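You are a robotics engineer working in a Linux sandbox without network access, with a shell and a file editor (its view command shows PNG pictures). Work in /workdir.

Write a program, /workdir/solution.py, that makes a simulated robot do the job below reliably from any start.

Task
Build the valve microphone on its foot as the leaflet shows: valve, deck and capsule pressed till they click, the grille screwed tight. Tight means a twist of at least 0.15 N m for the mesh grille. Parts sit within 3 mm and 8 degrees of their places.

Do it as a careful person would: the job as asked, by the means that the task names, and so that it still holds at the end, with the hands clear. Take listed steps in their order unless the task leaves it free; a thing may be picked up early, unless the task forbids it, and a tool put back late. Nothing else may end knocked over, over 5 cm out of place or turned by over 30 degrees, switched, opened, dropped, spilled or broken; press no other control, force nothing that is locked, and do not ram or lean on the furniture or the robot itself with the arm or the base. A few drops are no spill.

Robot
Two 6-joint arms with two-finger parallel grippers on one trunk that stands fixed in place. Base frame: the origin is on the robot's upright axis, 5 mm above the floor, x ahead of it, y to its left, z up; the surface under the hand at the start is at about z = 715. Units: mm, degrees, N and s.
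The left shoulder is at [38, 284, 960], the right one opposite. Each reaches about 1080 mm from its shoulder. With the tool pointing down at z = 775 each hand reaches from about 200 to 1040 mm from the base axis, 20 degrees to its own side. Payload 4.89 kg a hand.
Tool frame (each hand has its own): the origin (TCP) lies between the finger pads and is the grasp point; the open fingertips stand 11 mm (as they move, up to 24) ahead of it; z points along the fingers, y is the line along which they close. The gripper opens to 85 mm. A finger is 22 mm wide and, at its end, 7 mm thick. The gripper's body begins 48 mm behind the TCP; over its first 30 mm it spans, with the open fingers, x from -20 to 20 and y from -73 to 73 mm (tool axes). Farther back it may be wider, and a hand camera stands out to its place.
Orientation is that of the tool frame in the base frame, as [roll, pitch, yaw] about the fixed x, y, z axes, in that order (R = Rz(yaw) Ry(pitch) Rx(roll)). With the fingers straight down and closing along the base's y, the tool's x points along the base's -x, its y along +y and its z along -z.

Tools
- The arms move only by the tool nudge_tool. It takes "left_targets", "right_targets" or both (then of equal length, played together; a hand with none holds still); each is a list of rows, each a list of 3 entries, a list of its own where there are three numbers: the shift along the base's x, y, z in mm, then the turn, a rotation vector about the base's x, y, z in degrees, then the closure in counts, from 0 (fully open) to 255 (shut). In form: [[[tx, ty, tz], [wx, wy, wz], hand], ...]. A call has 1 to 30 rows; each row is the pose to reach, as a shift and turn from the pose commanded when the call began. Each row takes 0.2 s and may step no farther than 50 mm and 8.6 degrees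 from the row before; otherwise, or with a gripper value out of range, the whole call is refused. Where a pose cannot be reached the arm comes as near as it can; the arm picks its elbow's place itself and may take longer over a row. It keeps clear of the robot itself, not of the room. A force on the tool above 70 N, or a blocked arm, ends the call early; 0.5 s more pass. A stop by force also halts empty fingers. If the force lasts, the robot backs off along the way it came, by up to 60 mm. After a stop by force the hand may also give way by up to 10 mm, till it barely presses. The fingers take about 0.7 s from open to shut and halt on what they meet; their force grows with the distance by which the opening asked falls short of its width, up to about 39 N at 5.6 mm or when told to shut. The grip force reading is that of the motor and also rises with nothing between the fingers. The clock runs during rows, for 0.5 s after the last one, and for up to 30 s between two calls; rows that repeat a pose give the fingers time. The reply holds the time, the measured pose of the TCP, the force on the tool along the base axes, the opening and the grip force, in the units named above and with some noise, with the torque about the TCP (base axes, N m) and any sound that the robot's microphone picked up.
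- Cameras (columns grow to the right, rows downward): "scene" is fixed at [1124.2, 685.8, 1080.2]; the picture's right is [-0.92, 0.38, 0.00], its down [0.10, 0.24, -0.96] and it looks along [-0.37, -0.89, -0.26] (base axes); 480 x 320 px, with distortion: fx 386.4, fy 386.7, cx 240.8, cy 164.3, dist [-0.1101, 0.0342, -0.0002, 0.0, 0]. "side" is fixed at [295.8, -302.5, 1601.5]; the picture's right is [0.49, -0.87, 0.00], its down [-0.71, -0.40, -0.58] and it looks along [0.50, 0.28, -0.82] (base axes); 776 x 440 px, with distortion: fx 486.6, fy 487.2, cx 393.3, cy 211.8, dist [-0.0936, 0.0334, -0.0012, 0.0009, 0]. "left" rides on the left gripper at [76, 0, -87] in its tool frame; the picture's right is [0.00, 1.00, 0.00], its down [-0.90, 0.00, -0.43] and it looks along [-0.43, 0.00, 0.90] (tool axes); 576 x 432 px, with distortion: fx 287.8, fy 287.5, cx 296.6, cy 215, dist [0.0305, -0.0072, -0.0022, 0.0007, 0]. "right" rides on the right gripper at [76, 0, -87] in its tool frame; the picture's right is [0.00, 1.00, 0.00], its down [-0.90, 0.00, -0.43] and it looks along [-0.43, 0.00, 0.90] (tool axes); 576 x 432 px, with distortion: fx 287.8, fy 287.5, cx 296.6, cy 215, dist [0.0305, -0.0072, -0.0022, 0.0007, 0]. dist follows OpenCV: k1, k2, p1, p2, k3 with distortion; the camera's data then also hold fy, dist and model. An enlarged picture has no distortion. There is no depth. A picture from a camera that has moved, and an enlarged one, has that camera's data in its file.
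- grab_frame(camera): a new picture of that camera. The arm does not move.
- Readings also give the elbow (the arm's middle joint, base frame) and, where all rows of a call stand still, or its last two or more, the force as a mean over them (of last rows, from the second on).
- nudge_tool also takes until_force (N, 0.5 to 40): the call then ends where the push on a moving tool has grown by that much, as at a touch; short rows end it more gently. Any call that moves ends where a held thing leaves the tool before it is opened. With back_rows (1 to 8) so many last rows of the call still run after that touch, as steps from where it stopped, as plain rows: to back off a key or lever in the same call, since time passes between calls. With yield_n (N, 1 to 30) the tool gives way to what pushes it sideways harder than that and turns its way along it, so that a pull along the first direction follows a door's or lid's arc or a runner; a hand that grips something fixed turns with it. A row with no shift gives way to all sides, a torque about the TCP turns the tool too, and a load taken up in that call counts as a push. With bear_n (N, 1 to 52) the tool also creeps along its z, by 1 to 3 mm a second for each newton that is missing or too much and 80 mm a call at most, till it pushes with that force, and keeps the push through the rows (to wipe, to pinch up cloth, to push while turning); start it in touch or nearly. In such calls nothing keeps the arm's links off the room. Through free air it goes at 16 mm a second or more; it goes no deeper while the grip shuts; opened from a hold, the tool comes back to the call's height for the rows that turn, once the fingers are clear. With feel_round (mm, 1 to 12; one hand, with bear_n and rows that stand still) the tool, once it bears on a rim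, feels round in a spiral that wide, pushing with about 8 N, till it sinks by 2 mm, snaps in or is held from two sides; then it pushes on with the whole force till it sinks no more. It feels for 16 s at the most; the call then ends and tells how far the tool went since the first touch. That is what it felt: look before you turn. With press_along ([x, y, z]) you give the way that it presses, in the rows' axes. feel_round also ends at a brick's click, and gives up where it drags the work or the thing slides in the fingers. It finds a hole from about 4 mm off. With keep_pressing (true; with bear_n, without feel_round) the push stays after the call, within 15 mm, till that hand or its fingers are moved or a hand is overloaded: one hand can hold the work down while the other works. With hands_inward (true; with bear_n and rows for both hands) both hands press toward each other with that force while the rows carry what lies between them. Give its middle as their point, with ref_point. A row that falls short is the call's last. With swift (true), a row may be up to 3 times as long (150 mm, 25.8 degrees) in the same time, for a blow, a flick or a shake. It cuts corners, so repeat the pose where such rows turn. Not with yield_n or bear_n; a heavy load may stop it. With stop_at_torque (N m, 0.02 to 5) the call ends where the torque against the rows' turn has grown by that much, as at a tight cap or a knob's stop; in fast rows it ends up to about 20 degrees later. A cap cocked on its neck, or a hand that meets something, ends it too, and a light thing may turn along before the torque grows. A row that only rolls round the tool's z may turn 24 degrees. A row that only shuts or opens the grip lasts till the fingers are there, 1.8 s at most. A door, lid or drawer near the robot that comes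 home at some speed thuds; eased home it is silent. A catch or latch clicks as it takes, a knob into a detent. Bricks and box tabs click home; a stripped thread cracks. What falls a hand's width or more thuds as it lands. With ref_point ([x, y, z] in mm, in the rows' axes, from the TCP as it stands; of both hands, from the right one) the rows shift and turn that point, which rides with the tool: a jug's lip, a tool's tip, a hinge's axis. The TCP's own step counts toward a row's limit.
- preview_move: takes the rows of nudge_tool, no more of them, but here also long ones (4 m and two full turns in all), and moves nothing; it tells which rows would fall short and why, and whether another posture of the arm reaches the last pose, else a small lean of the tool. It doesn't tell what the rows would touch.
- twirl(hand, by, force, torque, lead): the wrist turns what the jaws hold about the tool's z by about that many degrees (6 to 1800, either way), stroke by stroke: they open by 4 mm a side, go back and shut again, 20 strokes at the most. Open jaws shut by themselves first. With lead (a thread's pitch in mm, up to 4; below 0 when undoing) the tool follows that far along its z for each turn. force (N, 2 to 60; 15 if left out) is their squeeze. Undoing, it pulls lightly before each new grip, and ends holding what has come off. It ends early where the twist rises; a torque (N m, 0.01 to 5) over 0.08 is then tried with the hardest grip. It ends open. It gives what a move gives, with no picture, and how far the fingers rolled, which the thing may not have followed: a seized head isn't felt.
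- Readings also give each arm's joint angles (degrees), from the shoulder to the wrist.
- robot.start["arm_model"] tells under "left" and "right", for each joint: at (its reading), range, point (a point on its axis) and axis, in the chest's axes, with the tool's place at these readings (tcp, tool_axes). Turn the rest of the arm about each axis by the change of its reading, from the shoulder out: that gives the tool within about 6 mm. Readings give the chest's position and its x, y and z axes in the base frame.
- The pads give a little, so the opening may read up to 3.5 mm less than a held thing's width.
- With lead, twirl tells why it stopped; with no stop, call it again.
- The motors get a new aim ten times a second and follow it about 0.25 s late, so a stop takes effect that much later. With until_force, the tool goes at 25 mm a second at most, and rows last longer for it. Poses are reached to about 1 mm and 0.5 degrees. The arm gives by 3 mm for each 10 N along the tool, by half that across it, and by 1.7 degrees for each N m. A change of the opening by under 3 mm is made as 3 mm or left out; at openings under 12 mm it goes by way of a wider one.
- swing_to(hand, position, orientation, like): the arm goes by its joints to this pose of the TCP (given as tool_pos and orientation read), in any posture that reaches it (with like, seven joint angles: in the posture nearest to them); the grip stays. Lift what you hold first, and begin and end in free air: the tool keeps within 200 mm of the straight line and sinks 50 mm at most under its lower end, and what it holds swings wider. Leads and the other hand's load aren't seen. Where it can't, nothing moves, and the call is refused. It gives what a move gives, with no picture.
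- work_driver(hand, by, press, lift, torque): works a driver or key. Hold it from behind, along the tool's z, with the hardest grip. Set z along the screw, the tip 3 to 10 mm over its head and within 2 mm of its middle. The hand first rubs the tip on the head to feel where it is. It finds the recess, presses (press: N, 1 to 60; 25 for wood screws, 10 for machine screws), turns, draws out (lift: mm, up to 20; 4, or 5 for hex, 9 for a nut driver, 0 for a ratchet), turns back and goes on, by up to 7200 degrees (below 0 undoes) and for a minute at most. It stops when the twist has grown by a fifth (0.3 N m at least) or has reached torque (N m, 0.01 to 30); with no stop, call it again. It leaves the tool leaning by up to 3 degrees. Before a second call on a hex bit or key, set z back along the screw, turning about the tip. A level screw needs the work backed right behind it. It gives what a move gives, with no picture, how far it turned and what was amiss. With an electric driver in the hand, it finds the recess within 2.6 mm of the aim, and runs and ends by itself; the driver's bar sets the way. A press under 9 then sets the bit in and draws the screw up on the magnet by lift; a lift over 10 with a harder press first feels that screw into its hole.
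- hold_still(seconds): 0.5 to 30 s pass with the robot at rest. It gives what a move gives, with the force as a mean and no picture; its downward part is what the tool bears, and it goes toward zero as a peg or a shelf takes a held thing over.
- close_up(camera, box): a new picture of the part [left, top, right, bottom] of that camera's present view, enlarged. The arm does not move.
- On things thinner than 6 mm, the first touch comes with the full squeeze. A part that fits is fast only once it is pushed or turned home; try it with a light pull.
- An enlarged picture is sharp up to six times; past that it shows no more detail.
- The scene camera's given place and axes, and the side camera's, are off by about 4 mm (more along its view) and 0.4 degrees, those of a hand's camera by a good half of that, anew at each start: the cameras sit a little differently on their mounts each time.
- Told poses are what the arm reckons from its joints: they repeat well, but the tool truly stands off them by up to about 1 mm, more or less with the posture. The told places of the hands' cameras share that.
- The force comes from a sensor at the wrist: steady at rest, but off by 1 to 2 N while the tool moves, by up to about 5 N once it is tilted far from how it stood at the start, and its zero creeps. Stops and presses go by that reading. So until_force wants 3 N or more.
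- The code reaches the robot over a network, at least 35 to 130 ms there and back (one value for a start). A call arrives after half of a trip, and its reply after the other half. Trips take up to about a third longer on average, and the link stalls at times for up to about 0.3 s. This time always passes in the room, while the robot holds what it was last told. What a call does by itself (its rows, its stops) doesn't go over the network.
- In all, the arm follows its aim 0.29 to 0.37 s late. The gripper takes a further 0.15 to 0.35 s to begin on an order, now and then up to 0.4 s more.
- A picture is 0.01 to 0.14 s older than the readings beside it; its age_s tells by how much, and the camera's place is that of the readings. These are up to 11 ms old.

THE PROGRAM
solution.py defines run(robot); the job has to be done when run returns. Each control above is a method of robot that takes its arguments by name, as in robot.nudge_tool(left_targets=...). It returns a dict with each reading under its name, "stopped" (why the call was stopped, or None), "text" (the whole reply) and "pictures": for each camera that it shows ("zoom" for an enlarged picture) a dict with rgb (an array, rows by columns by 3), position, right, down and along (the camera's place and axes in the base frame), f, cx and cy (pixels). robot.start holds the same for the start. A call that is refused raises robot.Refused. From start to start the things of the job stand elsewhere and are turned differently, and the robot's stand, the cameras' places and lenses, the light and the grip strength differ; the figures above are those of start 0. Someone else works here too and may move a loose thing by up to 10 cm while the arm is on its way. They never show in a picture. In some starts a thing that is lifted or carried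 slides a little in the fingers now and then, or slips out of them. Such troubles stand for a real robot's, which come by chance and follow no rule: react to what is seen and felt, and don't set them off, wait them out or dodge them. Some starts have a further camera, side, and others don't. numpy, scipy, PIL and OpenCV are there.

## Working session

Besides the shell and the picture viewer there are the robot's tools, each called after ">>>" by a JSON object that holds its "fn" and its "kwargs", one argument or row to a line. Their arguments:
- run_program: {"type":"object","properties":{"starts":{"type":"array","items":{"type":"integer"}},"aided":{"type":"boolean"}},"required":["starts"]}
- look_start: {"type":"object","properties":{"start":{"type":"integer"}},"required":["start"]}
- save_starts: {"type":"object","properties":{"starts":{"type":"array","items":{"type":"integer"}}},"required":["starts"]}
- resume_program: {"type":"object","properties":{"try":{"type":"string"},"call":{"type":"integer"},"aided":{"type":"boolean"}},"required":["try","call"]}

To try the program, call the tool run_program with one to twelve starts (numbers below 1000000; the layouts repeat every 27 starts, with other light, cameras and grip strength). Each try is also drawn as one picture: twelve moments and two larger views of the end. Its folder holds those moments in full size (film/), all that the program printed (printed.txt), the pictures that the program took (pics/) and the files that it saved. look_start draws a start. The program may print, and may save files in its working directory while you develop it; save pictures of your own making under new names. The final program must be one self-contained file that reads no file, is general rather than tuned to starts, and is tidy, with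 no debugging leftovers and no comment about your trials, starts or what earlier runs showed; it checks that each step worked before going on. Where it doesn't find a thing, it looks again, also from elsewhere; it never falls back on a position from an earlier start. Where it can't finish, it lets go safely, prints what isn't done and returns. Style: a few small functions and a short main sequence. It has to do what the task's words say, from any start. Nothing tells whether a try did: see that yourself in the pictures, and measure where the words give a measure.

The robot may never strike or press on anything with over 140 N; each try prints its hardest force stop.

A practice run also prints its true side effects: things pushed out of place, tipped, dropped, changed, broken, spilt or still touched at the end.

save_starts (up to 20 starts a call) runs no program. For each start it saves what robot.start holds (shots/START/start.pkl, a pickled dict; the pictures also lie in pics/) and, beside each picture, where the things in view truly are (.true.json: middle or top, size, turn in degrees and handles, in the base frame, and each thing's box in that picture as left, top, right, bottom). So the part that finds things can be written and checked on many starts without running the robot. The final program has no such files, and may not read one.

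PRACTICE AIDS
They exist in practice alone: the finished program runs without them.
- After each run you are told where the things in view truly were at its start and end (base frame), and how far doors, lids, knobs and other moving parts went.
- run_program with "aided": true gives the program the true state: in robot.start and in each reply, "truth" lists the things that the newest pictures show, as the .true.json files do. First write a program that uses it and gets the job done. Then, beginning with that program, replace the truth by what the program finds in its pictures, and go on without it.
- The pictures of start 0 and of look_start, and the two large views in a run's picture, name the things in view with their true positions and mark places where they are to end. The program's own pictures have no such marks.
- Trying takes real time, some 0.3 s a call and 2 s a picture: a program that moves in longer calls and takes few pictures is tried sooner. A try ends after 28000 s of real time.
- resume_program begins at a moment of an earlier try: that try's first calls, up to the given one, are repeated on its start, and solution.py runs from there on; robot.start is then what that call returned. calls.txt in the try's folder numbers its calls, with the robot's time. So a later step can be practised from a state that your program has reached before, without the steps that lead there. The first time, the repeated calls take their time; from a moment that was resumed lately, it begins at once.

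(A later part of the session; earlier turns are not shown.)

```bash
cd /workdir && cat src/p3_fit.py src/p4_stereo.py src/p5_plan.py
```

```text
# ---------------------------------------------------------------- fitting shapes to pictures

class View:
    """An undistorted picture of a hand's camera."""

    def __init__(self, rgb, matrix, tool, eye):
        self.rgb, self.matrix, self.tool, self.eye = rgb, matrix, tool, eye
        self.f, self.centre, self.size = matrix[0, 0], matrix[:2, 2], np.array(rgb.shape[1::-1])

    @property
    def pose(self):
        return self.tool @ self.eye

    def tone(self):
        return cv2.GaussianBlur(np.sqrt(self.rgb.astype('f4') + 8), (0, 0), 1.0)

    def pixels(self, seen):
        return self.centre + self.f * seen[..., :2] / seen[..., 2:]

    def shows(self, pixels, margin=3):
        return ((pixels > margin) & (pixels < self.size - 1 - margin)).all(-1)

    def trace(self, relative, edges):
        """Pixels and normals of the edges of a model with this pose relative to the camera."""
        pixels = self.pixels(apply(relative, edges[:, 0]))
        along = unit(self.pixels(apply(relative, edges[:, 0] + 0.1 * edges[:, 1])) - pixels)
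        return pixels, along[:, ::-1] * (1, -1)

    def grain(self, blur):
        """How strong the edges are and which way they run, as a vector of twice their angle."""
        dx, dy = cv2.Sobel(self.tone, -1, 1, 0) / 8, cv2.Sobel(self.tone, -1, 0, 1) / 8
        xx, yy, xy = dot(dx, dx), dot(dy, dy), dot(dx, dy)
        return cv2.GaussianBlur(np.dstack([xx - yy, 2 * xy]) / (xx + yy + 0.15 ** 2)[..., None], (0, 0), blur)

    def sketch(self):
        """The grain, blurred so that an edge counts from a millimetre or two away."""
        return self.grain(max(1.3, self.f / 400))

    def match(self, pose, edges, moves):
        """How well edges with this pose lie on those of the picture, after each of the moves."""
        relative = inv(self.pose) @ pose
        nu, nv = self.trace(relative, edges)[1].T
        seen = apply(relative, edges[:, 0]).astype('f4') + (moves @ self.pose[:3, :3]).astype('f4')[:, None]
        pixels = np.float32(self.f) / np.maximum(seen[..., 2:], 1) * seen[..., :2] + self.centre.astype('f4')
        grain = cv2.remap(self.sketch, pixels, None, cv2.INTER_NEAREST)
        return grain.reshape(len(moves), -1) @ np.c_[nu * nu - nv * nv, 2 * nu * nv].astype('f4').ravel()

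    def best_shift(self, pixels, normals, reach):
        """The shift of at most reach pixels that lays a traced outline best on the picture's edges."""
        reach, shown = int(reach), self.shows(pixels)
        (u, v), (nu, nv) = np.round(pixels[shown]).astype(int).T, normals[shown].T
        stencil = np.zeros((*self.rgb.shape[:2], 2), 'f4')
        np.add.at(stencil, (v, u), np.c_[nu * nu - nv * nv, 2 * nu * nv])
        grain = cv2.copyMakeBorder(self.grain(2), reach, reach, reach, reach, cv2.BORDER_CONSTANT)
        return np.array(cv2.minMaxLoc(cv2.matchTemplate(grain, stencil, cv2.TM_CCORR))[3]) - reach

    def snap(self, pixels, normals, reach):
        """For each point, the distance along its normal to the likeliest edge, and that edge's strength."""
        t = np.arange(-int(2.5 * reach) - 3, int(2.5 * reach) + 4.0)
        lines = pixels[:, None] + normals[:, None] * t[:, None]
        tone = sum(cv2.remap(self.tone, (lines + k * normals[:, None, ::-1] * (1, -1)).astype('f4'), None,
                             cv2.INTER_LINEAR, borderMode=cv2.BORDER_REPLICATE) for k in (-1.5, 0, 1.5))
        slope = norm(tone[:, 2:] - tone[:, :-2], axis=2) / 6
        before, peak, after, t = slope[:, :-2], slope[:, 1:-1], slope[:, 2:], t[2:-2]
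        strength = (peak >= before) * (peak > after) * peak ** 2 / (peak ** 2 + 0.25 ** 2)
        best = np.arange(len(pixels)), (strength * np.exp(-0.5 * (t / reach) ** 2)).argmax(1)
        exact = 0.5 * (before - after)[best] / np.minimum((before - 2 * peak + after)[best], -1e-6)
        return t[best[1]] + np.clip(exact, -1, 1), strength[best] * self.shows(pixels)


def solve(errors, x, weights, spread, tolerance):
    """A few robust Gauss-Newton steps that make errors(x) small; spread is what x may plausibly be."""
    for _ in range(3):
        error = errors(x)
        slopes = np.array([(errors(x + d) - error) / 1e-3 for d in np.eye(len(x)) * 1e-3])
        weighted = slopes * weights / (1 + (error / tolerance) ** 2)
        x = x - np.linalg.solve(weighted @ slopes.T + np.diag(spread ** -2.0), weighted @ error + x / spread ** 2)
    return x


def align(sights, place, spread, slack=0, reaches=(0.8, 0.5, 0.3, 0.2)):
    """Find the parameters x that lay the models' edges on those of the pictures.

    sights lists (view, edges) and place(x) each model's pose relative to that camera. The models may
    be up to slack mm off at first. Gives x, and for each sight the share of its edges that are found.
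    """
    spread = np.array(spread, float)
    x = np.zeros(len(spread))
    for reach in ([slack] if slack else []) + list(reaches):
        marks, weights, found = [], [], []
        for (view, edges), relative in zip(sights, place(x)):
            pixels, normals = view.trace(relative, edges)
            per_mm = view.f / np.median(apply(relative, edges[:, 0])[:, 2])
            if reach is slack:
                offset, strength = normals @ view.best_shift(pixels, normals, slack * per_mm), view.shows(pixels)
            else:
                offset, strength = view.snap(pixels, normals, max(reach * per_mm, 1.3))
            marks.append((pixels + normals * offset[:, None], normals))
            weights.append(strength * min(1, 100 / len(edges)) * (0.1 if reach is slack else 3))
            found.append((strength * (abs(offset) < max(0.25 * per_mm, 1.2))).sum() / max(view.shows(pixels).sum(), 1))

        def errors(x):
            return np.concatenate([dot(view.pixels(apply(relative, edges[:, 0])) - mark, normals) for
                                   (view, edges), relative, (mark, normals) in zip(sights, place(x), marks)])
        x = solve(errors, x, np.concatenate(weights), spread, 50 if reach is slack else 0.6 + 2 * reach)
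    return x, np.array(found)


def grown(percent):
    return np.diag([1 + percent / 100] * 3 + [1])


def behind(eye, points, centres, radii):
    """Which points the balls hide from eye."""
    along = unit(points - eye) @ (centres - eye).T
    nearest = np.clip(along, 0, norm(points - eye, axis=1)[:, None])
    return (dot(centres - eye, centres - eye) - 2 * nearest * along + nearest ** 2 < radii ** 2).any(1)


def visible_edges(part, view, hiders=(), width=None, most=999):
    """The part's edges that neither the hiders nor the view's own fingers, at this opening, hide."""
    eye = view.pose[:3, 3]
    edges = part.edges(apply(inv(part.pose), eye[None])[0], most)
    points = apply(part.pose, edges[:, 0])
    shown = view.shows(view.pixels(apply(inv(view.pose), points)), -20)
    for other in hiders:
        if other.name != part.name and behind(eye, part.middle[None], other.middle[None], other.reach + part.reach):
            shown &= ~other.hides(apply(inv(other.pose), points), apply(inv(other.pose), eye[None])[0])
    if width is not None:
        balls = hand_balls(round(width))[:-9]
        shown &= ~behind(eye, points, apply(view.tool, balls[:, :3]), balls[:, 3])
    return edges[shown]


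def locate(part, views, spread, axes=np.eye(3), hiders=(), width=None, **search):
    """Correct the part's pose from the views; spread tells how far it may shift along and turn about the axes.

    Gives the share of its edges that the pictures bear out.
    """
    pivot, start = frame(part.middle, axes), part.pose
    sights = [(view, visible_edges(part, view, hiders, width)) for view in views]
    sights = [sight for sight in sights if len(sight[1]) > 10]
    if not sights:
        return 0
    cameras, rest = np.array([inv(view.pose) @ pivot for view, _ in sights]), inv(pivot) @ start
    x, found = align(sights, lambda x: cameras @ (step(x) @ grown(part.swell + x[6]) @ rest), spread, **search)
    part.pose, part.swell = pivot @ step(x) @ rest, part.swell + x[6]
    return found.mean()


def calibrate_by_pads(arm):
    """Find how the hand's camera truly sits, from the open fingers' pads."""
    arm.open_to(85)
    arm.pad_sights = [(arm.look(apply(arm.pose, np.array([[0, 46 * side, -8]]))[0], 27), pad_edges(side))
                      for side in (1, -1)]
    x, found = align(arm.pad_sights, lambda x: [inv(arm.told_eye @ step(x))] * 2, [2, 2, 2, 0.25, 0.25, 0.25], 7)
    arm.eye = arm.told_eye @ step(x)
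    return found.mean()


def calibrate_on_foot(arm, foot, views):
    """Fit the camera's mount, the foot's pose and the parts' size to views from several sides."""
    sights = [(view, visible_edges(foot, view, width=85)) for view in views] + arm.pad_sights
    tools = np.array([inv(view.tool) @ foot.pose for view in views])

    def place(x):
        eye = inv(arm.eye @ step(x[:6]))
        return [*(eye @ tools @ step(x[6:12]) @ grown(x[12])), eye, eye]
    x, found = align(sights, place, [1, 1, 1, 0.3, 0.3, 0.3, 3, 3, 3, 0.1, 0.1, 3, 2], reaches=(1.5, 1, 0.6, 0.4, 0.3, 0.3))
    arm.eye = arm.eye @ step(x[:6])
    for view in views:
        view.eye = arm.eye
    return Part('foot', foot.size * (1 + x[12] / 100), foot.pose @ step(x[6:12])), found.mean()


# ---------------------------------------------------------------- depth from three pictures

def texture(view):
    """The picture's fine detail, evened out in contrast."""
    grey = view.tone.mean(2)
    detail = grey - cv2.GaussianBlur(grey, (0, 0), 3)
    return detail / np.sqrt(cv2.GaussianBlur(detail ** 2, (0, 0), 3) + 0.03 ** 2)


def stereo(views):
    """The depth at every second pixel of the first view, where the two others bear it out; else 0."""
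    first, nearness = views[0], np.arange(0, 1 / 170, 5e-5)
    own, *others = (texture(view) for view in views)

    def mean(picture):
        return cv2.blur(picture, (11, 11))[::2, ::2]

    def likeness(view, other, near):
        relative = inv(view.pose) @ first.pose
        warp = view.matrix @ (relative[:3, :3] + near * np.outer(relative[:3, 3], UP)) @ inv(first.matrix)
        moved = cv2.warpPerspective(other, warp, first.size.tolist(), flags=cv2.INTER_LINEAR | cv2.WARP_INVERSE_MAP)
        return mean(moved * own) / np.sqrt(mean(moved ** 2) + 0.02)
    scores = np.array([np.minimum(*(likeness(view, other, near) for view, other in zip(views[1:], others)))
                       for near in nearness]) / np.sqrt(mean(own ** 2) + 0.02)
    best = np.clip(scores.argmax(0), 1, len(nearness) - 2)
    before, peak, after = (np.take_along_axis(scores, best[None] + k, 0)[0] for k in (-1, 0, 1))
    rival = np.where(abs(np.arange(len(nearness))[:, None, None] - best) > 4, scores, 0).max(0)
    sure = (peak > 0.6) & (peak > rival + 0.15) & (best > 8) & (peak >= before) & (peak >= after)
    sure = cv2.filterSpeckles((best * sure).astype(np.int16), 0, 30, 1)[0] > 0
    exact = best + np.clip(0.5 * (before - after) / np.minimum(before - 2 * peak + after, -1e-6), -0.5, 0.5)
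    return sure / (nearness[1] * exact)


class Scan:
    """The points in the room that three nearby views show, without those on the arms."""

    def __init__(self, views, arms):
        self.view, self.depth = views[0], stereo(views)
        v, u = np.nonzero(self.depth)
        rays = np.c_[2 * u, 2 * v, np.ones(len(u))] @ inv(self.view.matrix).T
        points, eye = apply(self.view.pose, rays * self.depth[v, u, None]), self.view.pose[:3, 3]
        centres, radii = (np.concatenate(both) for both in zip(*(robot_balls(a.side, a.joints, 85) for a in arms)))
        large = (norm(centres - eye, axis=1) > 200) & (radii > 10)
        free = ~behind(eye, apply(self.view.pose, rays * 2000), centres[large], radii[large] + 25)
        self.depth[v, u] *= free
        self.points = points[free & ((points > (220, -1000, 600)) & (points < (1350, 1000, 1500))).all(1)]

    def votes(self, points):
        """1 for points that this scan saw too, -1 for those that it looked through."""
        seen = apply(inv(self.view.pose), points)
        pixels = self.view.pixels(seen)
        shown = self.view.shows(pixels) & (seen[:, 2] > 0)
        u, v = (pixels * shown[:, None] / 2).astype(int).T
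        depth, tolerance = self.depth[v, u] * shown, 10 + 0.03 * seen[:, 2]
        return (depth > 0) * (1 * (abs(depth - seen[:, 2]) < tolerance) - (depth > seen[:, 2] + 2 * tolerance))


def cloud(scans):
    points = np.vstack([scan.points for scan in scans])
    return points[sum(scan.votes(points) for scan in scans) > 0]


def table_height(points):
    near = points[(points[:, 0] < 950) & (abs(points[:, 2] - 720) < 50), 2]
    counts, levels = np.histogram(near, np.arange(670, 771))
    counts = ndimage.gaussian_filter1d(counts * 1.0, 1.5)
    peaks = (counts == ndimage.maximum_filter1d(counts, 7)) & (counts > 0.4 * counts.max())
    return levels[peaks.argmax()] + 0.5


class Clutter:
    """All that stands on the bench, as solid columns. One whose top was not seen is taken to go on upward."""
    CELL, CORNER, SHAPE = 10, np.array([200, -1000, 680]), (116, 201, 83)

    def __init__(self, points, table, scans):
        counts = np.zeros(self.SHAPE, 'f4')
        np.add.at(counts, self.cells(points[points[:, 2] > table + 28]), 1)
        solid = (counts > 0) & (ndimage.uniform_filter(counts, 3) * 27 > 11.5)
        groups = ndimage.label(ndimage.maximum_filter(solid, (3, 3, 9)))[0]
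        levels = self.CORNER[2] + self.CELL * np.arange(self.SHAPE[2])
        tops = (levels * (solid & np.isin(groups, groups[..., levels < table + 100]))).max(-1)
        high = np.argwhere(tops > table + 110)
        feet = np.c_[self.CORNER[:2] + self.CELL * high, tops[tuple(high.T)]]
        above = (feet[:, None] + UP * np.arange(20, 200, 10)[:, None]).reshape(-1, 3)
        seen_through = sum(scan.votes(above) < 0 for scan in scans).reshape(-1, 18).sum(1) > 2
        tops[tuple(high[~seen_through].T)] = levels[-1]
        self.towers = self.CORNER[:2] + self.CELL * np.argwhere(tops > table + 300)
        self.solid = levels <= tops[..., None]
        self.field = ndimage.distance_transform_edt(~self.solid, self.CELL).astype('f4')

    def cells(self, points):
        cells = np.clip(((points - self.CORNER) / self.CELL + 0.5).astype(int), 0, np.array(self.SHAPE) - 1)
        return tuple(np.moveaxis(cells, -1, 0))

    def distance(self, points):
        return self.field[self.cells(points)] + np.maximum(self.CORNER[0] - points[..., 0], 0)


# ---------------------------------------------------------------- keeping clear

ARM_RADII = (62, 58, 56, 46, 46, 46, 45)
BOARD_THICKNESS = 12


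def robot_balls(side, joints, width, load=None):
    """Centres and radii of the balls that make up an arm, with the points of a load in its tool frame."""
    poses, points = chain(side, joints)
    hand = hand_balls(round(width))
    if load is not None:
        hand = np.vstack([hand, np.c_[load, np.zeros(len(load))]])
    centres, radii = [apply(poses, hand[:, :3])], [hand[:, 3]]
    for k, n in enumerate((2, 10, 4, 11, 4, 3, 4)):
        share = np.linspace(0, 1, n)[:, None]
        centres.append(points[..., k, None, :] * (1 - share) + points[..., k + 1, None, :] * share)
        radii.append(np.full(n, ARM_RADII[k]))
    return np.concatenate(centres, -2), np.concatenate(radii)


class World:
    """What is known of the bench: its height, the board, the parts and whatever else stands there."""

    def __init__(self, arms):
        self.arms, self.parts, self.scans = arms, {}, []
        self.table, self.board, self.clutter, self.margin = 850, None, None, 0
        self.builder = self.size = self.ground = None

    @property
    def foot(self):
        return self.parts['foot']

    @property
    def to_do(self):
        return list(SEATS)[len(self.foot.built) if self.parts else 0:]

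    def partner(self, arm):
        return self.arms[arm is self.arms[0]]

    def others(self, part):
        """The other parts, beginning with the foot."""
        return [other for other in self.parts.values() if other.name != part.name]

    def beyond_board(self, points):
        pose, half = self.board
        return norm(np.maximum(abs(apply(inv(pose), points)[..., :2]) - half, 0), axis=-1)

    def level(self, points):
        """The height of the table or the board under the points."""
        return self.table + BOARD_THICKNESS * (self.beyond_board(points) == 0)

    def floor(self, points):
        """Distance from the table top and the board."""
        height = points[..., 2] - self.table
        if self.board is None:
            return height
        beyond, above = self.beyond_board(points), height - BOARD_THICKNESS
        return np.minimum(height, np.where(above > 0, np.hypot(beyond, above), np.where(beyond > 0, beyond, above)))

    def clearance(self, arm, joints, width=None, ignore=()):
        """The least distance from the arm and its load, at these joint angles, to anything else.

        With a width it is the room for close work with that opening: the load is left out, and
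        distances count the more, the better the thing's place is known.
        """
        reachable, close = ~np.isnan(joints).any(-1), width is not None
        load = apply(arm.held, arm.part.rim) if arm.part and not close else None
        centres, radii = robot_balls(arm.side, joints[reachable], width if close else arm.width, load)
        exact, rough = (np.where(radii < 4, 5, 2), 0.4) if close else (np.ones(len(radii)), 1)
        gaps = (self.floor(centres) - radii) * exact
        if self.clutter:
            gaps = np.minimum(gaps, (self.clutter.distance(centres) - radii - self.margin) * rough - 3 * close)
        for part in self.parts.values():
            if part.name not in ignore and part is not arm.part:
                near = np.nonzero(norm(centres - part.middle, axis=-1) < part.reach + radii + 30)
                gap = (part.distance(centres[near]) - radii[near[1]]) * (exact[near[1]] if part.name == 'foot' else 1)
                gaps[near] = np.minimum(gaps[near], gap)
        for other in self.arms:
            if other is not arm and other.name not in ignore:
                large = radii > 20
                theirs, sizes = robot_balls(other.side, other.joints, 85)
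                gap = norm(centres[:, large, None] - theirs[sizes > 10], axis=-1) - sizes[sizes > 10] - 50
                gaps[:, large] = np.minimum(gaps[:, large], gap.min(-1) - radii[large])
        result = np.full(reachable.shape, -99.0)
        result[reachable] = gaps.min(-1)
        return result


def joint_line(start, goal):
    return np.linspace(start, goal, int(abs(goal - start) @ (1, 1, 0.7, 0.4, 0.4, 0.2) / 2) + 2)


def route(world, arm, goal):
    """Joint angles along a clear way to the goal pose."""
    start, end = arm.joints, joints_for(arm.side, goal, leeway=4)
    if np.isnan(end).any():
        raise NoWay('a pose is out of reach')
    margins = world.clearance(arm, np.array([start, end])) - 1

    def clear(way):
        travelled = np.linspace(0, len(way) * 4, len(way))
        wanted = np.minimum(20, np.minimum(margins[0] + travelled / 3, margins[1] + travelled[::-1] / 3))
        return (world.clearance(arm, way) > wanted).all()
    random = np.random.default_rng(0)
    for k in range(200):
        rise = min(40 * k, 200)
        detours = [shift(*random.normal(size=3) * (k > 5) * min(3 * k, 120)) @ shift(z=rise) @ pose
                   for pose in (arm.pose, goal)]
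        corners = [start, *(q for q in joints_for(arm.side, np.array(detours)) if k and not np.isnan(q).any()), end]
        way = np.vstack([joint_line(a, b) for a, b in zip(corners, corners[1:])])
        if clear(way):
            return way
    raise NoWay('no clear way for the %s arm' % arm.name)


def travel(world, arm, goal):
    """Take the tool to the goal through free air; if it meets something, go back and allow more room."""
    way = route(world, arm, goal)
    fine = chain(arm.side, np.vstack([np.linspace(a, b, 4)[1:] for a, b in zip(way, way[1:])]))[0]
    rows = [arm.pose]
    for pose, following in zip(fine, fine[1:]):
        move, rotation = difference(rows[-1], following)
        if norm(move) > 42 or norm(rotation) > 8:
            rows.append(pose)
    reply = arm.follow(rows[1:] + [goal, goal])
    if re.search('blocked|force', reply['stopped'] or ''):
        reached = np.argmin([norm(np.concatenate(difference(row, arm.pose))) for row in rows])
        arm.follow(rows[max(reached - 1, 0)::-1])
        world.margin += 10
    unhindered(reply)


def visit(world, arm, poses):
    """Go to each of the poses to which there is a way."""
    for pose in poses:
        with contextlib.suppress(NoWay):
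            travel(world, arm, pose)
            yield pose


def viewpoints(world, arm, point, distances, count, pitches=(-12, 0, 12), leans=(0, 12, 24, 36), room=35):
    """Tool poses from which the hand's camera sees the point, from sides that differ as much as they can."""
    sideways = unit(np.cross(point - arm_base(arm.side), UP))
    axes = (np.array([turn(*sideways * lean) for lean in leans])[:, None, None]
            @ np.array([turn(z=yaw) for yaw in range(-135, 136, 15)])[:, None]
            @ np.array([turn(y=-pitch) @ DOWN for pitch in pitches])).reshape(-1, 4, 4)
    sight = arm.eye[:3, :3] @ unit(np.array([0, -0.2, 1]))
    poses = np.vstack([shift(*point) @ axes @ shift(*-arm.eye[:3, 3] - d * sight) for d in distances])
    ways = poses[:, :3, :3] @ sight
    usable = (ways[:, 2] < -0.8) | (min(pitches) > 45)
    usable[usable] = world.clearance(arm, joints_for(arm.side, poses[usable])) > room
    poses, ways, chosen = poses[usable], ways[usable], []
    marks = np.c_[ways, 0.25 * poses[:, :3, 0]]
    gaps = 1 - norm(ways - ways.sum(0) / max(len(ways), 1), axis=1)
    for _ in range(min(count, len(poses))):
        distance = norm(marks - marks[gaps.argmax()], axis=1)
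        chosen.append(poses[gaps.argmax()])
        gaps = distance if len(chosen) == 1 else np.minimum(gaps, distance)
    return chosen
```

```bash
cd /workdir && cat src/p6_find.py src/p7_survey.py src/p8_grasp.py
```

```text
# ---------------------------------------------------------------- finding things

UPRIGHT = [turn()]
LEANING = [turn(z=bearing) @ turn(y=tilt) for tilt in (15, 30, 162) for bearing in range(0, 360, 45)]
TOPPLED = [turn(y=180)] + [turn(z=bearing) @ turn(y=90) for bearing in range(0, 360, 24)]

# Hue, how far it may be off, and the least and the most saturation.
COLOURS = {'can': (18, 18, 0.4, 1), 'card': (120, 45, 0.2, 1), 'capsule': (220, 25, 0.4, 1), 'deck': (42, 17, 0.25, 1),
           'ring': (0, 16, 0.45, 1), 'foam': (22, 18, 0.55, 1), 'tube': (35, 25, 0.1, 0.6), 'grille': (25, 35, 0, 0.7),
           'valve': (0, 180, 0, 0.4), 'holder': (0, 180, 0, 0.4)}


def grid(half, spacing):
    """Level shifts in a square."""
    steps = np.arange(-half, half + 1e-6, spacing)
    return np.stack(np.meshgrid(steps, steps, [0]), -1).reshape(-1, 3)


def placed(part, pose):
    part = copy.copy(part)
    part.pose = pose
    return part


def slide(part, views, moves=np.zeros((1, 3)), hiders=()):
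    """The part after the move with which it matches the views best.

    Its score tells how well its edges match on average, its evidence how many of them match.
    """
    total, count = np.zeros(len(moves)), 0
    for view in views:
        if view.shows(view.pixels(apply(inv(view.pose), part.middle[None])))[0]:
            edges = visible_edges(part, view, hiders, most=170 if len(moves) > 20 else 999)
            if len(edges) > 10:
                total, count = total + view.match(part.pose, edges, moves), count + len(edges)
    part = placed(part, shift(*moves[total.argmax()]) @ part.pose)
    part.score, part.evidence = total.max() / (count + 80), total.max() - 0.25 * count
    return part


def best(parts, count):
    return sorted(parts, key=lambda part: -part.score)[:count]


def spun(part, views, hiders=()):
    """A part with two rods or holes, turned about its axis to match the views."""
    return best([slide(placed(part, part.pose @ turn(z=angle)), views, grid(1.5, 1.5), hiders)
                 for angle in range(0, 180, 6)], 1)[0]


def likely_feet(views, places):
    """Fits of the foot, of any size, near these places, the likeliest first."""
    moves, feet = np.vstack([grid(40, 3.2) + UP * z for z in (-5, 3)]), []
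    for foot in best([slide(placed(foot, frame(place)), views, moves)
                      for foot in [Part('foot', size) for size in (0.94, 1, 1.06)] for place in places], 8):
        foot = spun(foot, views)
        locate(foot, views, [5, 5, 8, 0.1, 0.1, 8, 4], width=85, reaches=(4, 3, 2, 1.4, 1, 0.7))
        pose = foot.pose @ shift(z=-foot.swell * foot.height / 200)
        feet.append(slide(Part('foot', foot.size * (1 + foot.swell / 100), pose), views))
    return best(feet, 8)


def find_board(foot, views):
    """The pose of the middle of the board under the foot, and half its length and width."""
    distances = np.arange(70, 330)
    rim = np.array([((x, y, 0), (0, 1, 0)) for x in (-6, 0) for y in range(-80, 81, 5)], float)
    lines = np.array([sum(view.match(pose @ shift(150), rim, np.outer(distances - 150, pose[:3, 0])) for view in views)
                      for pose in (foot.pose @ turn(z=angle) for angle in range(360))]).reshape(4, 90, -1)
    angle = lines.max(2).sum(0).argmax()
    ahead, back = distances[lines[:, angle].argmax(1)].reshape(2, 2)
    half = (ahead + back) / 2
    return foot.pose @ turn(z=angle) @ shift(*(ahead - back) / 2) @ turn(z=90 * half.argmax()), np.sort(half)[::-1]


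def hue_share(part, views):
    """How much of the part's surface shows the colour that it should have."""
    hue, tolerance, least, most = COLOURS[part.name]
    samples = []
    for view in views:
        pixels = view.pixels(apply(inv(view.pose) @ part.pose, part.rim * (0.9, 0.9, 0.96) + UP * 0.02 * part.height))
        u, v = pixels[view.shows(pixels)].astype(int).T
        samples += list(view.rgb[v, u])
    h, s, _ = cv2.cvtColor(np.float32([samples + [(0, 0, 0)]]) / 255, cv2.COLOR_RGB2HSV)[0].T
    return np.mean((abs((h - hue + 180) % 360 - 180) <= tolerance) & (s >= least) & (s <= most))


def guesses(world, part, views, places, postures, moves):
    """For each place and posture, the best match of the part as it would rest nearby."""
    foot, others = world.foot, world.others(part)
    for place in places:
        spots = place + moves
        spots[:, 2] = world.level(spots) + 14 * (norm((spots - foot.middle)[:, :2], axis=1) < foot.radius)
        for other in others:
            spots = spots[norm((spots - other.middle)[:, :2], axis=1) > (25 if other is foot else other.radius + 5)]
        for posture in postures if len(spots) else ():
            pose = frame(axes=world.board[0][:3, :3]) @ posture @ shift(z=-part.height / 2)
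            pose = shift(*place[:2], world.table - apply(pose, part.rim)[:, 2].min()) @ pose
            yield slide(placed(part, pose), views, spots - (*place[:2], world.table), others if len(places) < 5 else ())


def likeliest(world, part, views, places, postures):
    """Seek the part in these postures round the places, then in all postures where it seems to be."""
    rough = best(guesses(world, part, views, places, postures, grid(49, 2.8)), 3)
    near = [guess.middle for guess in rough if guess.score > 0.8 * rough[0].score] or places[:1]
    postures = UPRIGHT + LEANING + TOPPLED + [turn(z=12) @ posture for posture in TOPPLED[1:]]
    fits = best(guesses(world, part, views, near, postures, grid(16, 2)), 8)
    if part.name == world.to_do[0]:
        fits.append(slide(placed(part, seats(world, part)[0]), views, np.outer(np.arange(0, 100, 1.5), UP), [world.foot]))
    for fit in fits:
        locate(fit, views, [4, 4, 3, 8, 8, 0.01, 0.3], fit.pose[:3, :3], world.others(part), reaches=(2, 1.3, 0.8, 0.5))
    fits = [slide(fit, views, hiders=world.others(part)) for fit in fits]
    for fit in fits:
        fit.score += 0.3 * min(hue_share(fit, views), 0.4)
    return max(fits, key=lambda fit: (fit.score > best(fits, 1)[0].score - 0.04, fit.evidence))


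def recognise(world, names, views, places):
    """Seek these parts round the places, and enter those that are found."""
    for postures, enough in ((UPRIGHT, 0.55), (UPRIGHT + LEANING[8:16:2] + TOPPLED, 0.45)):
        def seek(name):
            return likeliest(world, Part(name, world.size), views, places, postures)
        fits = [seek(name) for name in names if name not in world.parts]
        while fits and best(fits, 1)[0].score > enough:
            fit, *fits = best(fits, len(fits))
            if any(norm((fit.middle - other.middle)[:2]) < other.radius for other in world.others(fit)[1:]):
                fits.append(seek(fit.name))
            else:
                world.parts[fit.name] = fit


# ---------------------------------------------------------------- the survey

def scan(world, arm, spread=50):
    """Measure what the hand's camera sees, by two small moves toward the other arm and upward."""
    start, views = arm.pose, [arm.look()]
    across = start[:3, 1] * np.sign(start[:3, 1] @ (-0.5, -arm.side, 0))
    for move in (across, across / 2 - 0.9 * (start @ arm.eye)[:3, 1]):
        arm.go(shift(*move * spread) @ start)
        views.append(arm.look())
    world.scans.append(Scan(views, world.arms))
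    arm.go(start)


def redraw(world):
    """Map what the scans show besides the known parts."""
    for seen, part in itertools.product(world.scans, world.parts.values()):
        seen.points = seen.points[part.distance(seen.points) > 30]
    points = cloud(world.scans)
    if world.board is None:
        world.table = table_height(points)
    world.clutter = Clutter(points, world.table, world.scans)


def map_bench(world):
    """Look round with the wrists alone; then let the arm with more room look at what towers over the bench."""
    for arm in world.arms:
        home = arm.joints
        looks = [(*home[:3], home[1] + home[2] + raised, 90 + inward, -rolled)
                 for raised, inward, rolled in ((0, 0, 0), (22, 10, 20), (45, 42, 35))]
        for _ in visit(world, arm, chain(arm.side, np.array(looks))[0]):
            scan(world, arm)
        travel(world, arm, chain(arm.side, home)[0])
    redraw(world)
    towers = world.clutter.towers
    if len(towers):
        gaps = np.array([norm(towers - chain(arm.side, arm.joints)[1][4, :2], axis=1) for arm in world.arms])
        arm, tower = world.arms[gaps.min(1).argmax()], towers[gaps.min(0).argmin()]
        for _ in visit(world, arm, viewpoints(world, arm, np.r_[tower, 1200], (480, 560, 640), 2, (70, 85), (0,), 90)):
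            scan(world, arm, 65)
        redraw(world)


def park(world, arm, away_from):
    """Draw the arm back to where it has room and is out of the way."""
    poses = np.array([frame((x, arm.side * y, z)) @ DOWN for x in (280, 340, 400, 480) for y in range(50, 451, 50)
                      for z in (1100, 1200)])
    merit = (4 * np.minimum(world.clearance(arm, joints_for(arm.side, poses)), 150)
             + norm(poses[:, :3, 3] - away_from, axis=1) - 0.2 * norm(poses[:, :3, 3] - arm.pose[:3, 3], axis=1))
    if norm(np.concatenate(difference(arm.pose, poses[merit.argmax()]))) > 5:
        travel(world, arm, poses[merit.argmax()])


def views_of(world, arm, point, radius, distances, count, room=35):
    """Enlarged pictures of what lies round a point, from several sides."""
    return [arm.look(point, radius) for _ in visit(world, arm, viewpoints(world, arm, point, distances, count, room=room))]


def find_foot(world):
    """Find the foot, choose the arm that builds on it, and measure the foot and that arm's camera together."""
    views = [seen.view for seen in world.scans if seen.view.pose[2, 2] < -0.5]
    places = grid(480, 80) + (780, 0, world.table + 14)
    for foot in likely_feet(views, places[abs(places[:, 0] - 780) < 250]):
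        for arm in world.arms:
            park(world, arm, foot.middle)
        arm = max(world.arms, key=lambda arm: len(viewpoints(world, arm, foot.middle, [290], 999)) + 20 * arm.side)
        views = views_of(world, arm, foot.middle, 100, [290], 4)
        if len(views) > 2 and locate(foot, views, [5, 5, 5, 0.01, 0.01, 3, 0.01], width=85, slack=15, reaches=(2, 1)):
            foot = spun(foot, views)
            eye = arm.eye
            for _ in range(2):
                foot, support = calibrate_on_foot(arm, foot, views)
            if support > 0.6:
                world.parts['foot'], world.builder, world.size = foot, arm, foot.size
                return
            arm.eye = eye
    raise Trouble('the foot was not found')


def seek_foot(world, arm):
    """Find the foot again after it has been moved."""
    foot, hiders = world.foot, [arm.part] if arm.part else []
    views = views_of(world, arm, foot.middle, 190, [400], 3)
    moves = grid(130, 2.6)
    moves[:, 2] = world.level(foot.middle + moves) - foot.pose[2, 3]
    foot = spun(slide(foot, views, moves), views)
    views = views_of(world, arm, foot.middle, foot.reach + 10, (290, 340), 3)
    locate(foot, views, [5, 5, 2, 0.01, 0.01, 3, 0.01], width=arm.width, slack=8, reaches=(2, 1))
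    foot = spun(foot, views)
    if locate(foot, views, [2, 2, 1, 0.01, 0.01, 3, 0.01], width=arm.width) < 0.45:
        raise Trouble('the foot was not found again')
    world.parts['foot'] = foot


def find_parts(world, wanted, near=None):
    """Seek the wanted parts near a point, then over the board, then farther round."""
    foot, builder, views = world.foot, world.builder, []
    middle = world.board[0] if world.board else foot.pose
    rounds = [(builder, [(-140, 0, 0), (150, 0, 0)], 3, 200),
              (builder, [(-260, -150, 0), (-260, 150, 0), (280, 150, 0), (280, -150, 0)], 2, 400),
              (world.partner(builder), [(-200, 0, 0), (200, 0, 0)], 3, 400)]
    if near is not None:
        rounds.insert(0, (builder, apply(inv(middle), near[None]) * (1, 1, 0), 3, None))
    for arm, spots, count, margin in rounds:
        park(world, world.partner(arm), foot.middle)
        for spot in apply(middle, np.array(spots)):
            views += [arm.look_closely() for _ in visit(world, arm, viewpoints(world, arm, spot, [400], count))]
        if world.board is None:
            world.board, world.table = find_board(foot, views), foot.pose[2, 3] - BOARD_THICKNESS
        if margin:
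            names, places = world.to_do + ['holder'], foot.pose[:3, 3] + grid(600, 100)
            places = places[world.beyond_board(places) < margin]
        else:
            names, places = wanted, near + grid(100, 100)
        known = {name: world.parts.pop(name) for name in names if name in world.parts}
        recognise(world, names, views, places)
        missing = [name for name in wanted if name not in world.parts]
        world.parts.update({name: part for name, part in known.items() if name not in world.parts})
        if not missing:
            break
    redraw(world)
    return not missing


def survey(world):
    for arm in world.arms:
        calibrate_by_pads(arm)
    map_bench(world)
    find_foot(world)
    find_parts(world, SEATS)
    pose, half = world.board
    known = [*apply(pose, grid(1, 2) * (*half, 0)), *(part.middle for part in world.parts.values())]
    world.ground = cv2.convexHull(np.float32(known)[:, :2].copy())


# ---------------------------------------------------------------- choosing grasps

# For each part: the radius that the pads hold, how near they may come to the end that lies away
# from the hand, and whether that end is the part's top.
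HOLDS = {'can': [(10.54, 9.5, False), (10.54, 14.8, False), (10.54, 6, True)],
         'card': [(11.8, 4.2, False), (19.67, 7, True)],
         'valve': [(8.93, 18, False), (8.93, 18, True)],
         'deck': [(19.75, 2.5, False), (19.75, 2.5, True)],
         'capsule': [(14.95, 8.6, False), (14.95, 2, True)],
         'ring': [(24.2, 1.4, False), (24.2, 1.4, True)],
         'tube': [(24, 50, False), (24, 50, True)],
         'grille': [(24.28, 14, False), (24.28, 22, True)],
         'foam': [(29.47, 18, False), (29.47, 24, True)]}

# How the pads may lie on a part: the tool's tilt against the part's axis, where that axis crosses the
# pads (off their middle, and in from their end), and how little such a grip is liked.
TILTS = [(0, 0, 3.5, 0)] + [(sign * tilt, sign * aside, depth, cost) for sign in (1, -1) for tilt, aside, depth, cost in (
    (15, 3.75, 3.5, 3), (30, 7.5, 3.5, 6), (42, 7.5, 3.5, 9), (45, 0, 3.5, 13), (60, 0, 3.5, 20), (90, 0, 7, 30))]
BEARINGS = np.array([turn(z=angle) for angle in range(0, 360, 15)])
NEVER, OPENING, STANDOFF = 1000, 11, 50

Grip = collections.namedtuple('Grip', 'pose width cost')


def pads_at(low, width, tilt, aside, depth):
    """The tool's pose in a part's frame, with the pads' lowest point at height low."""
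    height = low + 3.5 + (7.5 - abs(aside)) * abs(np.sin(np.radians(tilt)))
    return shift(z=height) @ DOWN @ turn(y=-tilt) @ shift(-aside, 0, depth - fingertip(width))


def end_for_end(part):
    return shift(z=part.height) @ turn(y=180)


def grips(part):
    """The ways to hold the part, each at bearing zero, the best first."""
    options = [Grip((end_for_end(part) if top else turn()) @ pads_at(low * part.size, 2 * radius * part.size, *tilt),
                    2 * radius * part.size, cost + 0.1 * k)
               for k, (radius, low, top) in enumerate(HOLDS[part.name]) for *tilt, cost in TILTS]
    return sorted(options, key=lambda grip: grip.cost)


def awkwardness(world, arm, poses, width, rise, ignore=()):
    """How tight it is to grip or let go at these tool poses, and to carry straight up from there; NEVER if too tight."""
    backs = [poses @ shift(z=-back) for back in (0, 15, 30, STANDOFF)]
    rises = [shift(z=z) @ poses for z in np.linspace(0, rise, int(rise / 25) + 2)]
    joints = joints_for(arm.side, np.array(backs + rises))
    joints[:, np.isnan(joints).any((0, 2))] = np.nan
    room = np.minimum(world.clearance(arm, joints[:4], width + OPENING * (width > 0), ignore).min(0),
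                      world.clearance(arm, joints[4:], width, ignore).min(0))
    spare = np.nan_to_num(np.minimum(joints - JOINT_RANGE[0], JOINT_RANGE[1] - joints).min((0, 2)))
    return np.where(room > 1.5, 40 / np.clip(room, 1.5, 20) + 20 / (3 + spare), NEVER)


def spins(pose):
    """The pose, turned about the vertical to all bearings."""
    return shift(*pose[:3, 3]) @ BEARINGS @ frame(axes=pose[:3, :3])


def headroom(world, pose):
    """How far a part with this pose has to rise to be free."""
    foot = world.foot
    on_foot = norm((pose - foot.pose)[:2, 3]) < foot.radius
    return max(45, on_foot * (foot.pose[2, 3] + foot.height + 20 - pose[2, 3]))


def plan_grasp(world, arm, part, goals):
    """The best grip with which the arm can take the part to one of these poses, however turned; else None."""
    chosen = Grip(None, 0, NEVER)
    for grip in grips(part):
        if grip.cost + 4 > chosen.cost:
            break
        taking = awkwardness(world, arm, part.pose @ BEARINGS @ grip.pose, grip.width, headroom(world, part.pose),
                             [part.name])
        for goal in goals if taking.min() < NEVER else ():
            giving = awkwardness(world, arm, spins(goal) @ grip.pose, grip.width, headroom(world, goal), [part.name])
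            keyed = part.spin_known and norm((goal - world.foot.pose)[:2, 3]) < 5
            costs = grip.cost + taking + (np.minimum(giving, np.roll(giving, 12)) if keyed else giving.min())
            if costs.min() < chosen.cost:
                chosen = Grip(BEARINGS[costs.argmin()] @ grip.pose, grip.width, costs.min())
    return chosen if chosen.cost < NEVER else None


def seats(world, part):
    """The poses in which the part belongs on the foot, but for a turn about its axis."""
    seat = world.foot.pose @ shift(z=SEATS[part.name][0] * part.size)
    return [seat, seat @ end_for_end(part)] if part.name in REVERSIBLE else [seat]


def free_spots(world, arm, part):
    """A few places on the bench where this arm can put the part down and the building arm has room."""
    spots = world.foot.pose[:3, 3] + grid(400, 20)
    spots = spots[[cv2.pointPolygonTest(world.ground, spot[:2].tolist(), False) > 0 for spot in spots]]
    spots[:, 2] = world.level(spots)
    spots = spots[(world.level(spots[:, None] + grid(1, 2) * (part.reach + 6)) == spots[:, 2:]).all(1)]
    room = np.min([norm((spots - other.middle)[:, :2], axis=1) - other.reach for other in world.others(part)], 0)
    merit = np.minimum(room - part.radius, 90)
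    above = np.array([shift(*spot + UP * 60) @ BEARINGS[::6] @ DOWN for spot in spots])
    for worker in {arm, world.builder}:
        joints = joints_for(worker.side, above)
        merit += np.clip(world.clearance(worker, joints, ignore=[*SIDES, *BODIES]).max(1), -20, 30)
        merit -= 0.1 * np.maximum(norm(spots - arm_base(worker.side), axis=1) - 750, 0)
    chosen = []
    for spot in spots[np.argsort(-merit)]:
        if all(norm(spot - other) > 70 for other in chosen):
            chosen.append(spot)
    return chosen[:3]


def stands(world, arm, part, tilts):
    """Poses at free spots in which the part rests with its axis tilted by so much."""
    poses = [turn(y=tilt) @ shift(z=-part.height / 2) for tilt in tilts]
    return [shift(*spot - UP * apply(pose, part.rim)[:, 2].min()) @ pose
            for spot in free_spots(world, arm, part) for pose in poses]
```

```bash
cd /workdir && cat ex4.py stub.py tr.py lg.sh ed.py mk.py; ls ck | tr '\n' ' '; ls runs | tail -30 | tr '\n' ' '
```

```text
from dev import *
def run(robot):
    w,_=pickle.load(open('/workdir/ck/0_224.1.pkl','rb'))
    for a in w.arms: a.robot=robot;a.read(robot.start)
    arm=w.builder
    card,_=examine(w,arm,w.parts['card'])
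    k=0
    for p in visit(w,arm,[aim(arm,card.middle,turn(z=y)@turn(y=-t)@DOWN,150) for y,t in ((0,25),(0,0),(90,0),(-90,0))]):
        k+=1;cv2.imwrite('c%d.png'%k,arm.look(card.middle,10).rgb[...,::-1])
    v,views=examine(w,arm,w.parts['valve']);print(v.pose[:3,2],card.pose[:3,2])
    pick(w,arm,v,plan_grasp(w,arm,v,seats(w,v)),views)
    g=best_turn(w,arm,list(spins(frame(card.pose[:3,3]+UP*13.9*w.size))))@inv(arm.held)
    travel(w,arm,shift(z=25)@g);arm.ease(shift(z=3)@g)
    arm.move(shift(z=-12)@g,mm=2.5,until_force=4);print('depth',g[2,3]-arm.pose[2,3],arm.force)
    for f in (3,6,9,12,18,24):
        arm.bear([shift(z=arm.pose[2,3]-g[2,3])@g]*8,f);print(f,'%.1f'%(g[2,3]-arm.pose[2,3]),arm.force,arm.clicks_owed)
import sys;sys.path.insert(0,'/workdir')
from tr import run
"development runner: traces mic.py, saves overlays and checkpoints"
import sys,time,traceback,os
os.environ['OPENBLAS_NUM_THREADS']='1'
from dev import *
cv2.setNumThreads(1)
S=dict(t=0,n=0,d=0,t0=time.time());LOG=None
def log(*a):
    global LOG
    LOG=LOG or open('log.txt','w');print('%4d %6.1f'%(S['n'],S['t']),' '*S['d'],*a,file=LOG,flush=True)
class Proxy:
    def __init__(s,r): s.r=r;s.start=r.start;s.Refused=r.Refused
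    def __getattr__(s,k):
        f=getattr(s.r,k)
        def g(**a):
            S['n']+=1;r=f(**a);S['t']=r.get('time',S['t']);S['last']=r
            heard=re.findall('heard:.*',r['text']);opt={x:y for x,y in a.items() if x in('bear_n','until_force','feel_round','stop_at_torque')}
            if r['stopped'] or heard or 'bear_n' in a:
                h='left' if 'left_targets' in a else 'right'
                log('>',*heard,h[0],opt,r.get(h+'_tool_pos'),'F',r.get(h+'_contact_force'),'M',r.get(h+'_wrist_torque'),'w',r.get(h+'_width'),(r['stopped'] or '')[:(45 if 'changed by' in (r['stopped'] or '') else 170)])
            return r
        return g
def brief(x):
    if isinstance(x,(Part,Arm)): return x.name
    if isinstance(x,str): return x
    if isinstance(x,Grip): return 'grip(tilt %d cost %.0f)'%(np.degrees(np.arccos(-x.pose[2,2]*.99999))*np.sign(-x.pose[2,0]+1e-9),x.cost)
    if isinstance(x,(float,bool,np.floating)): return '%.2f'%x
    return ''
def trace(name):
    f=getattr(mic,name)
    def g(*a,**k):
        log(name,*filter(None,map(brief,a)));S['d']+=1
        try:
            r=f(*a,**k)
            if brief(r): log('=',brief(r))
            return r
        except Trouble as e:
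            if not hasattr(e,'told'): e.told=1;log('!!',type(e).__name__,e)
            raise
        finally: S['d']-=1
    setattr(mic,name,g)
_locate=mic.locate
def locate2(part,views,spread,axes=np.eye(3),hiders=(),width=None,**k):
    p0=part.pose;m0=part.middle;r=_locate(part,views,spread,axes,hiders,width,**k);who=sys._getframe(1).f_code.co_name
    if who not in('likeliest','likely_feet'):
        for v in views[-2:]: show(v,[part],f'{who}_{part.name} {r:.2f}',hiders,width)
        log('fit#%d'%N[0],who,part.name,len(views),'%.2f'%r,(part.middle-m0)@axes,difference(p0,part.pose)[1]@axes,'sw %.2f'%part.swell)
    return r
mic.locate=locate2
def checkpoint(world,tag):
    robot=world.arms[0].robot;r=robot.hold_still(seconds=.5);os.makedirs('/workdir/ck',exist_ok=True)
    pickle.dump((world,S['n']),open(f'/workdir/ck/{start_no()}_{r["time"]}.pkl','wb'))
    log('CHECKPOINT',tag,'real %.0f'%(time.time()-S['t0']));S.setdefault('ck',[]).append(f"{tag[:4]}@{S['n']}")
def run(robot):
    for n in 'map_bench find_foot find_parts examine plan_grasp pick set_down show_underside lower insert check_seat press screw fetch let_go seek_foot empty_hands move_foot'.split():
        if hasattr(mic,n): trace(n)
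    if robot.start['time']>1: robot.start['pictures']=pickle.load(open('/workdir/shots/1/start.pkl','rb'))['pictures']
    robot=Proxy(robot);survey0,build0=mic.survey,mic.build_in
    def survey(world):
        if robot.start['time']<1: survey0(world);log(world.builder.name,world.size,{k:p.middle.round().tolist() for k,p in world.parts.items()});return
        t=robot.start['time'];f=min(glob.glob(f'/workdir/ck/{start_no()}_*.pkl'),key=lambda f:abs(float(f[:-4].split('_')[-1])-t))
        w,S['n']=pickle.load(open(f,'rb'));world.__dict__.update(w.__dict__)
        for a in world.arms: a.robot=robot;a.__dict__.setdefault('opening',85);a.__dict__.setdefault('clicks_owed',0);a.read(robot.start)
    def build_in(world,name):
        if name in world.foot.built: return
        if os.path.exists('/workdir/CK') and S.get('name')!=name: checkpoint(world,name)
        S['name']=name
        log('=====',name);S['world']=world;return build0(world,name)
    mic.survey,mic.build_in=survey,build_in
    try: mic.run(robot)
    except Exception as e: log(traceback.format_exc());print('EXC',repr(e))
    w=S.get('world');print('built',w and len(w.foot.built),'t',S['t'],'real %.0f'%(time.time()-S['t0']),*S.get('ck',[])[-2:])
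#!/bin/bash
# compact log: lg.sh run from to
awk -v a=${2:-0} -v b=${3:-99999} '$1>=a && $1<=b' runs/$1/log.txt | grep -v -E 'plan_grasp|let_go|fetch' | sed -E "s/ +/ /g; s/stopped in row ([0-9]+) \((left|right) hand\):/r\1/; s/the force on th.*//; s/'//g; s/until_force/uf/; s/\[ /[/g; s/ \]/]/g; s/, /,/g" | cut -c1-${W:-170}
def sub(f,a,b):
    f='/workdir/src/'+[x for x in __import__('os').listdir('/workdir/src') if x.startswith(f)][0] if len(f)<4 else f
    s=open(f).read();assert s.count(a)==1,(f,s.count(a),a);open(f,'w').write(s.replace(a,b))
def put(f,name,text):
    "replace a top-level def or class by text"
    import re
    f='/workdir/src/'+[x for x in __import__('os').listdir('/workdir/src') if x.startswith(f)][0]
    s=open(f).read();m=re.search(r'^(def|class) %s\b.*?(?=\n\n\n|\Z)'%name,s,re.S|re.M);assert m,name
    rest=s[m.end():]
    open(f,'w').write((s[:m.start()]+text.strip('\n')+(rest or '\n')) if text else s[:m.start()]+rest[3:] if rest else s[:m.start()-2])
import glob,sys
src=''.join(open(f).read() for f in sorted(glob.glob('/workdir/src/p*.py')))
open('/workdir/mic.py','w').write(src)
if 'final' in sys.argv: open('/workdir/solution.py','w').write(src)
print(src.count('\n'),'lines')
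0_164.8.pkl 0_224.1.pkl 0_270.8.pkl 2_161.1.pkl 5_165.7.pkl 5_207.0.pkl 5_257.9.pkl 5_323.4.pkl 5_387.4.pkl 5_449.3.pkl 5_508.1.pkl 5_556.8.pkl 8_176.2.pkl 8_221.4.pkl 8_270.2.pkl 021_start1 021_start6 022_start1 023_start0 023_start1 023_start10 023_start11 023_start16 023_start2 023_start3 023_start4 023_start5 023_start8 023_start9 024_start3 024_start5 025_start3 026_start3 027_start3 028_start3 029_start0 029_start2 029_start5 029_start8 030_start0 031_start0 032_start0 033_start0 034_start0 035_start0 
```

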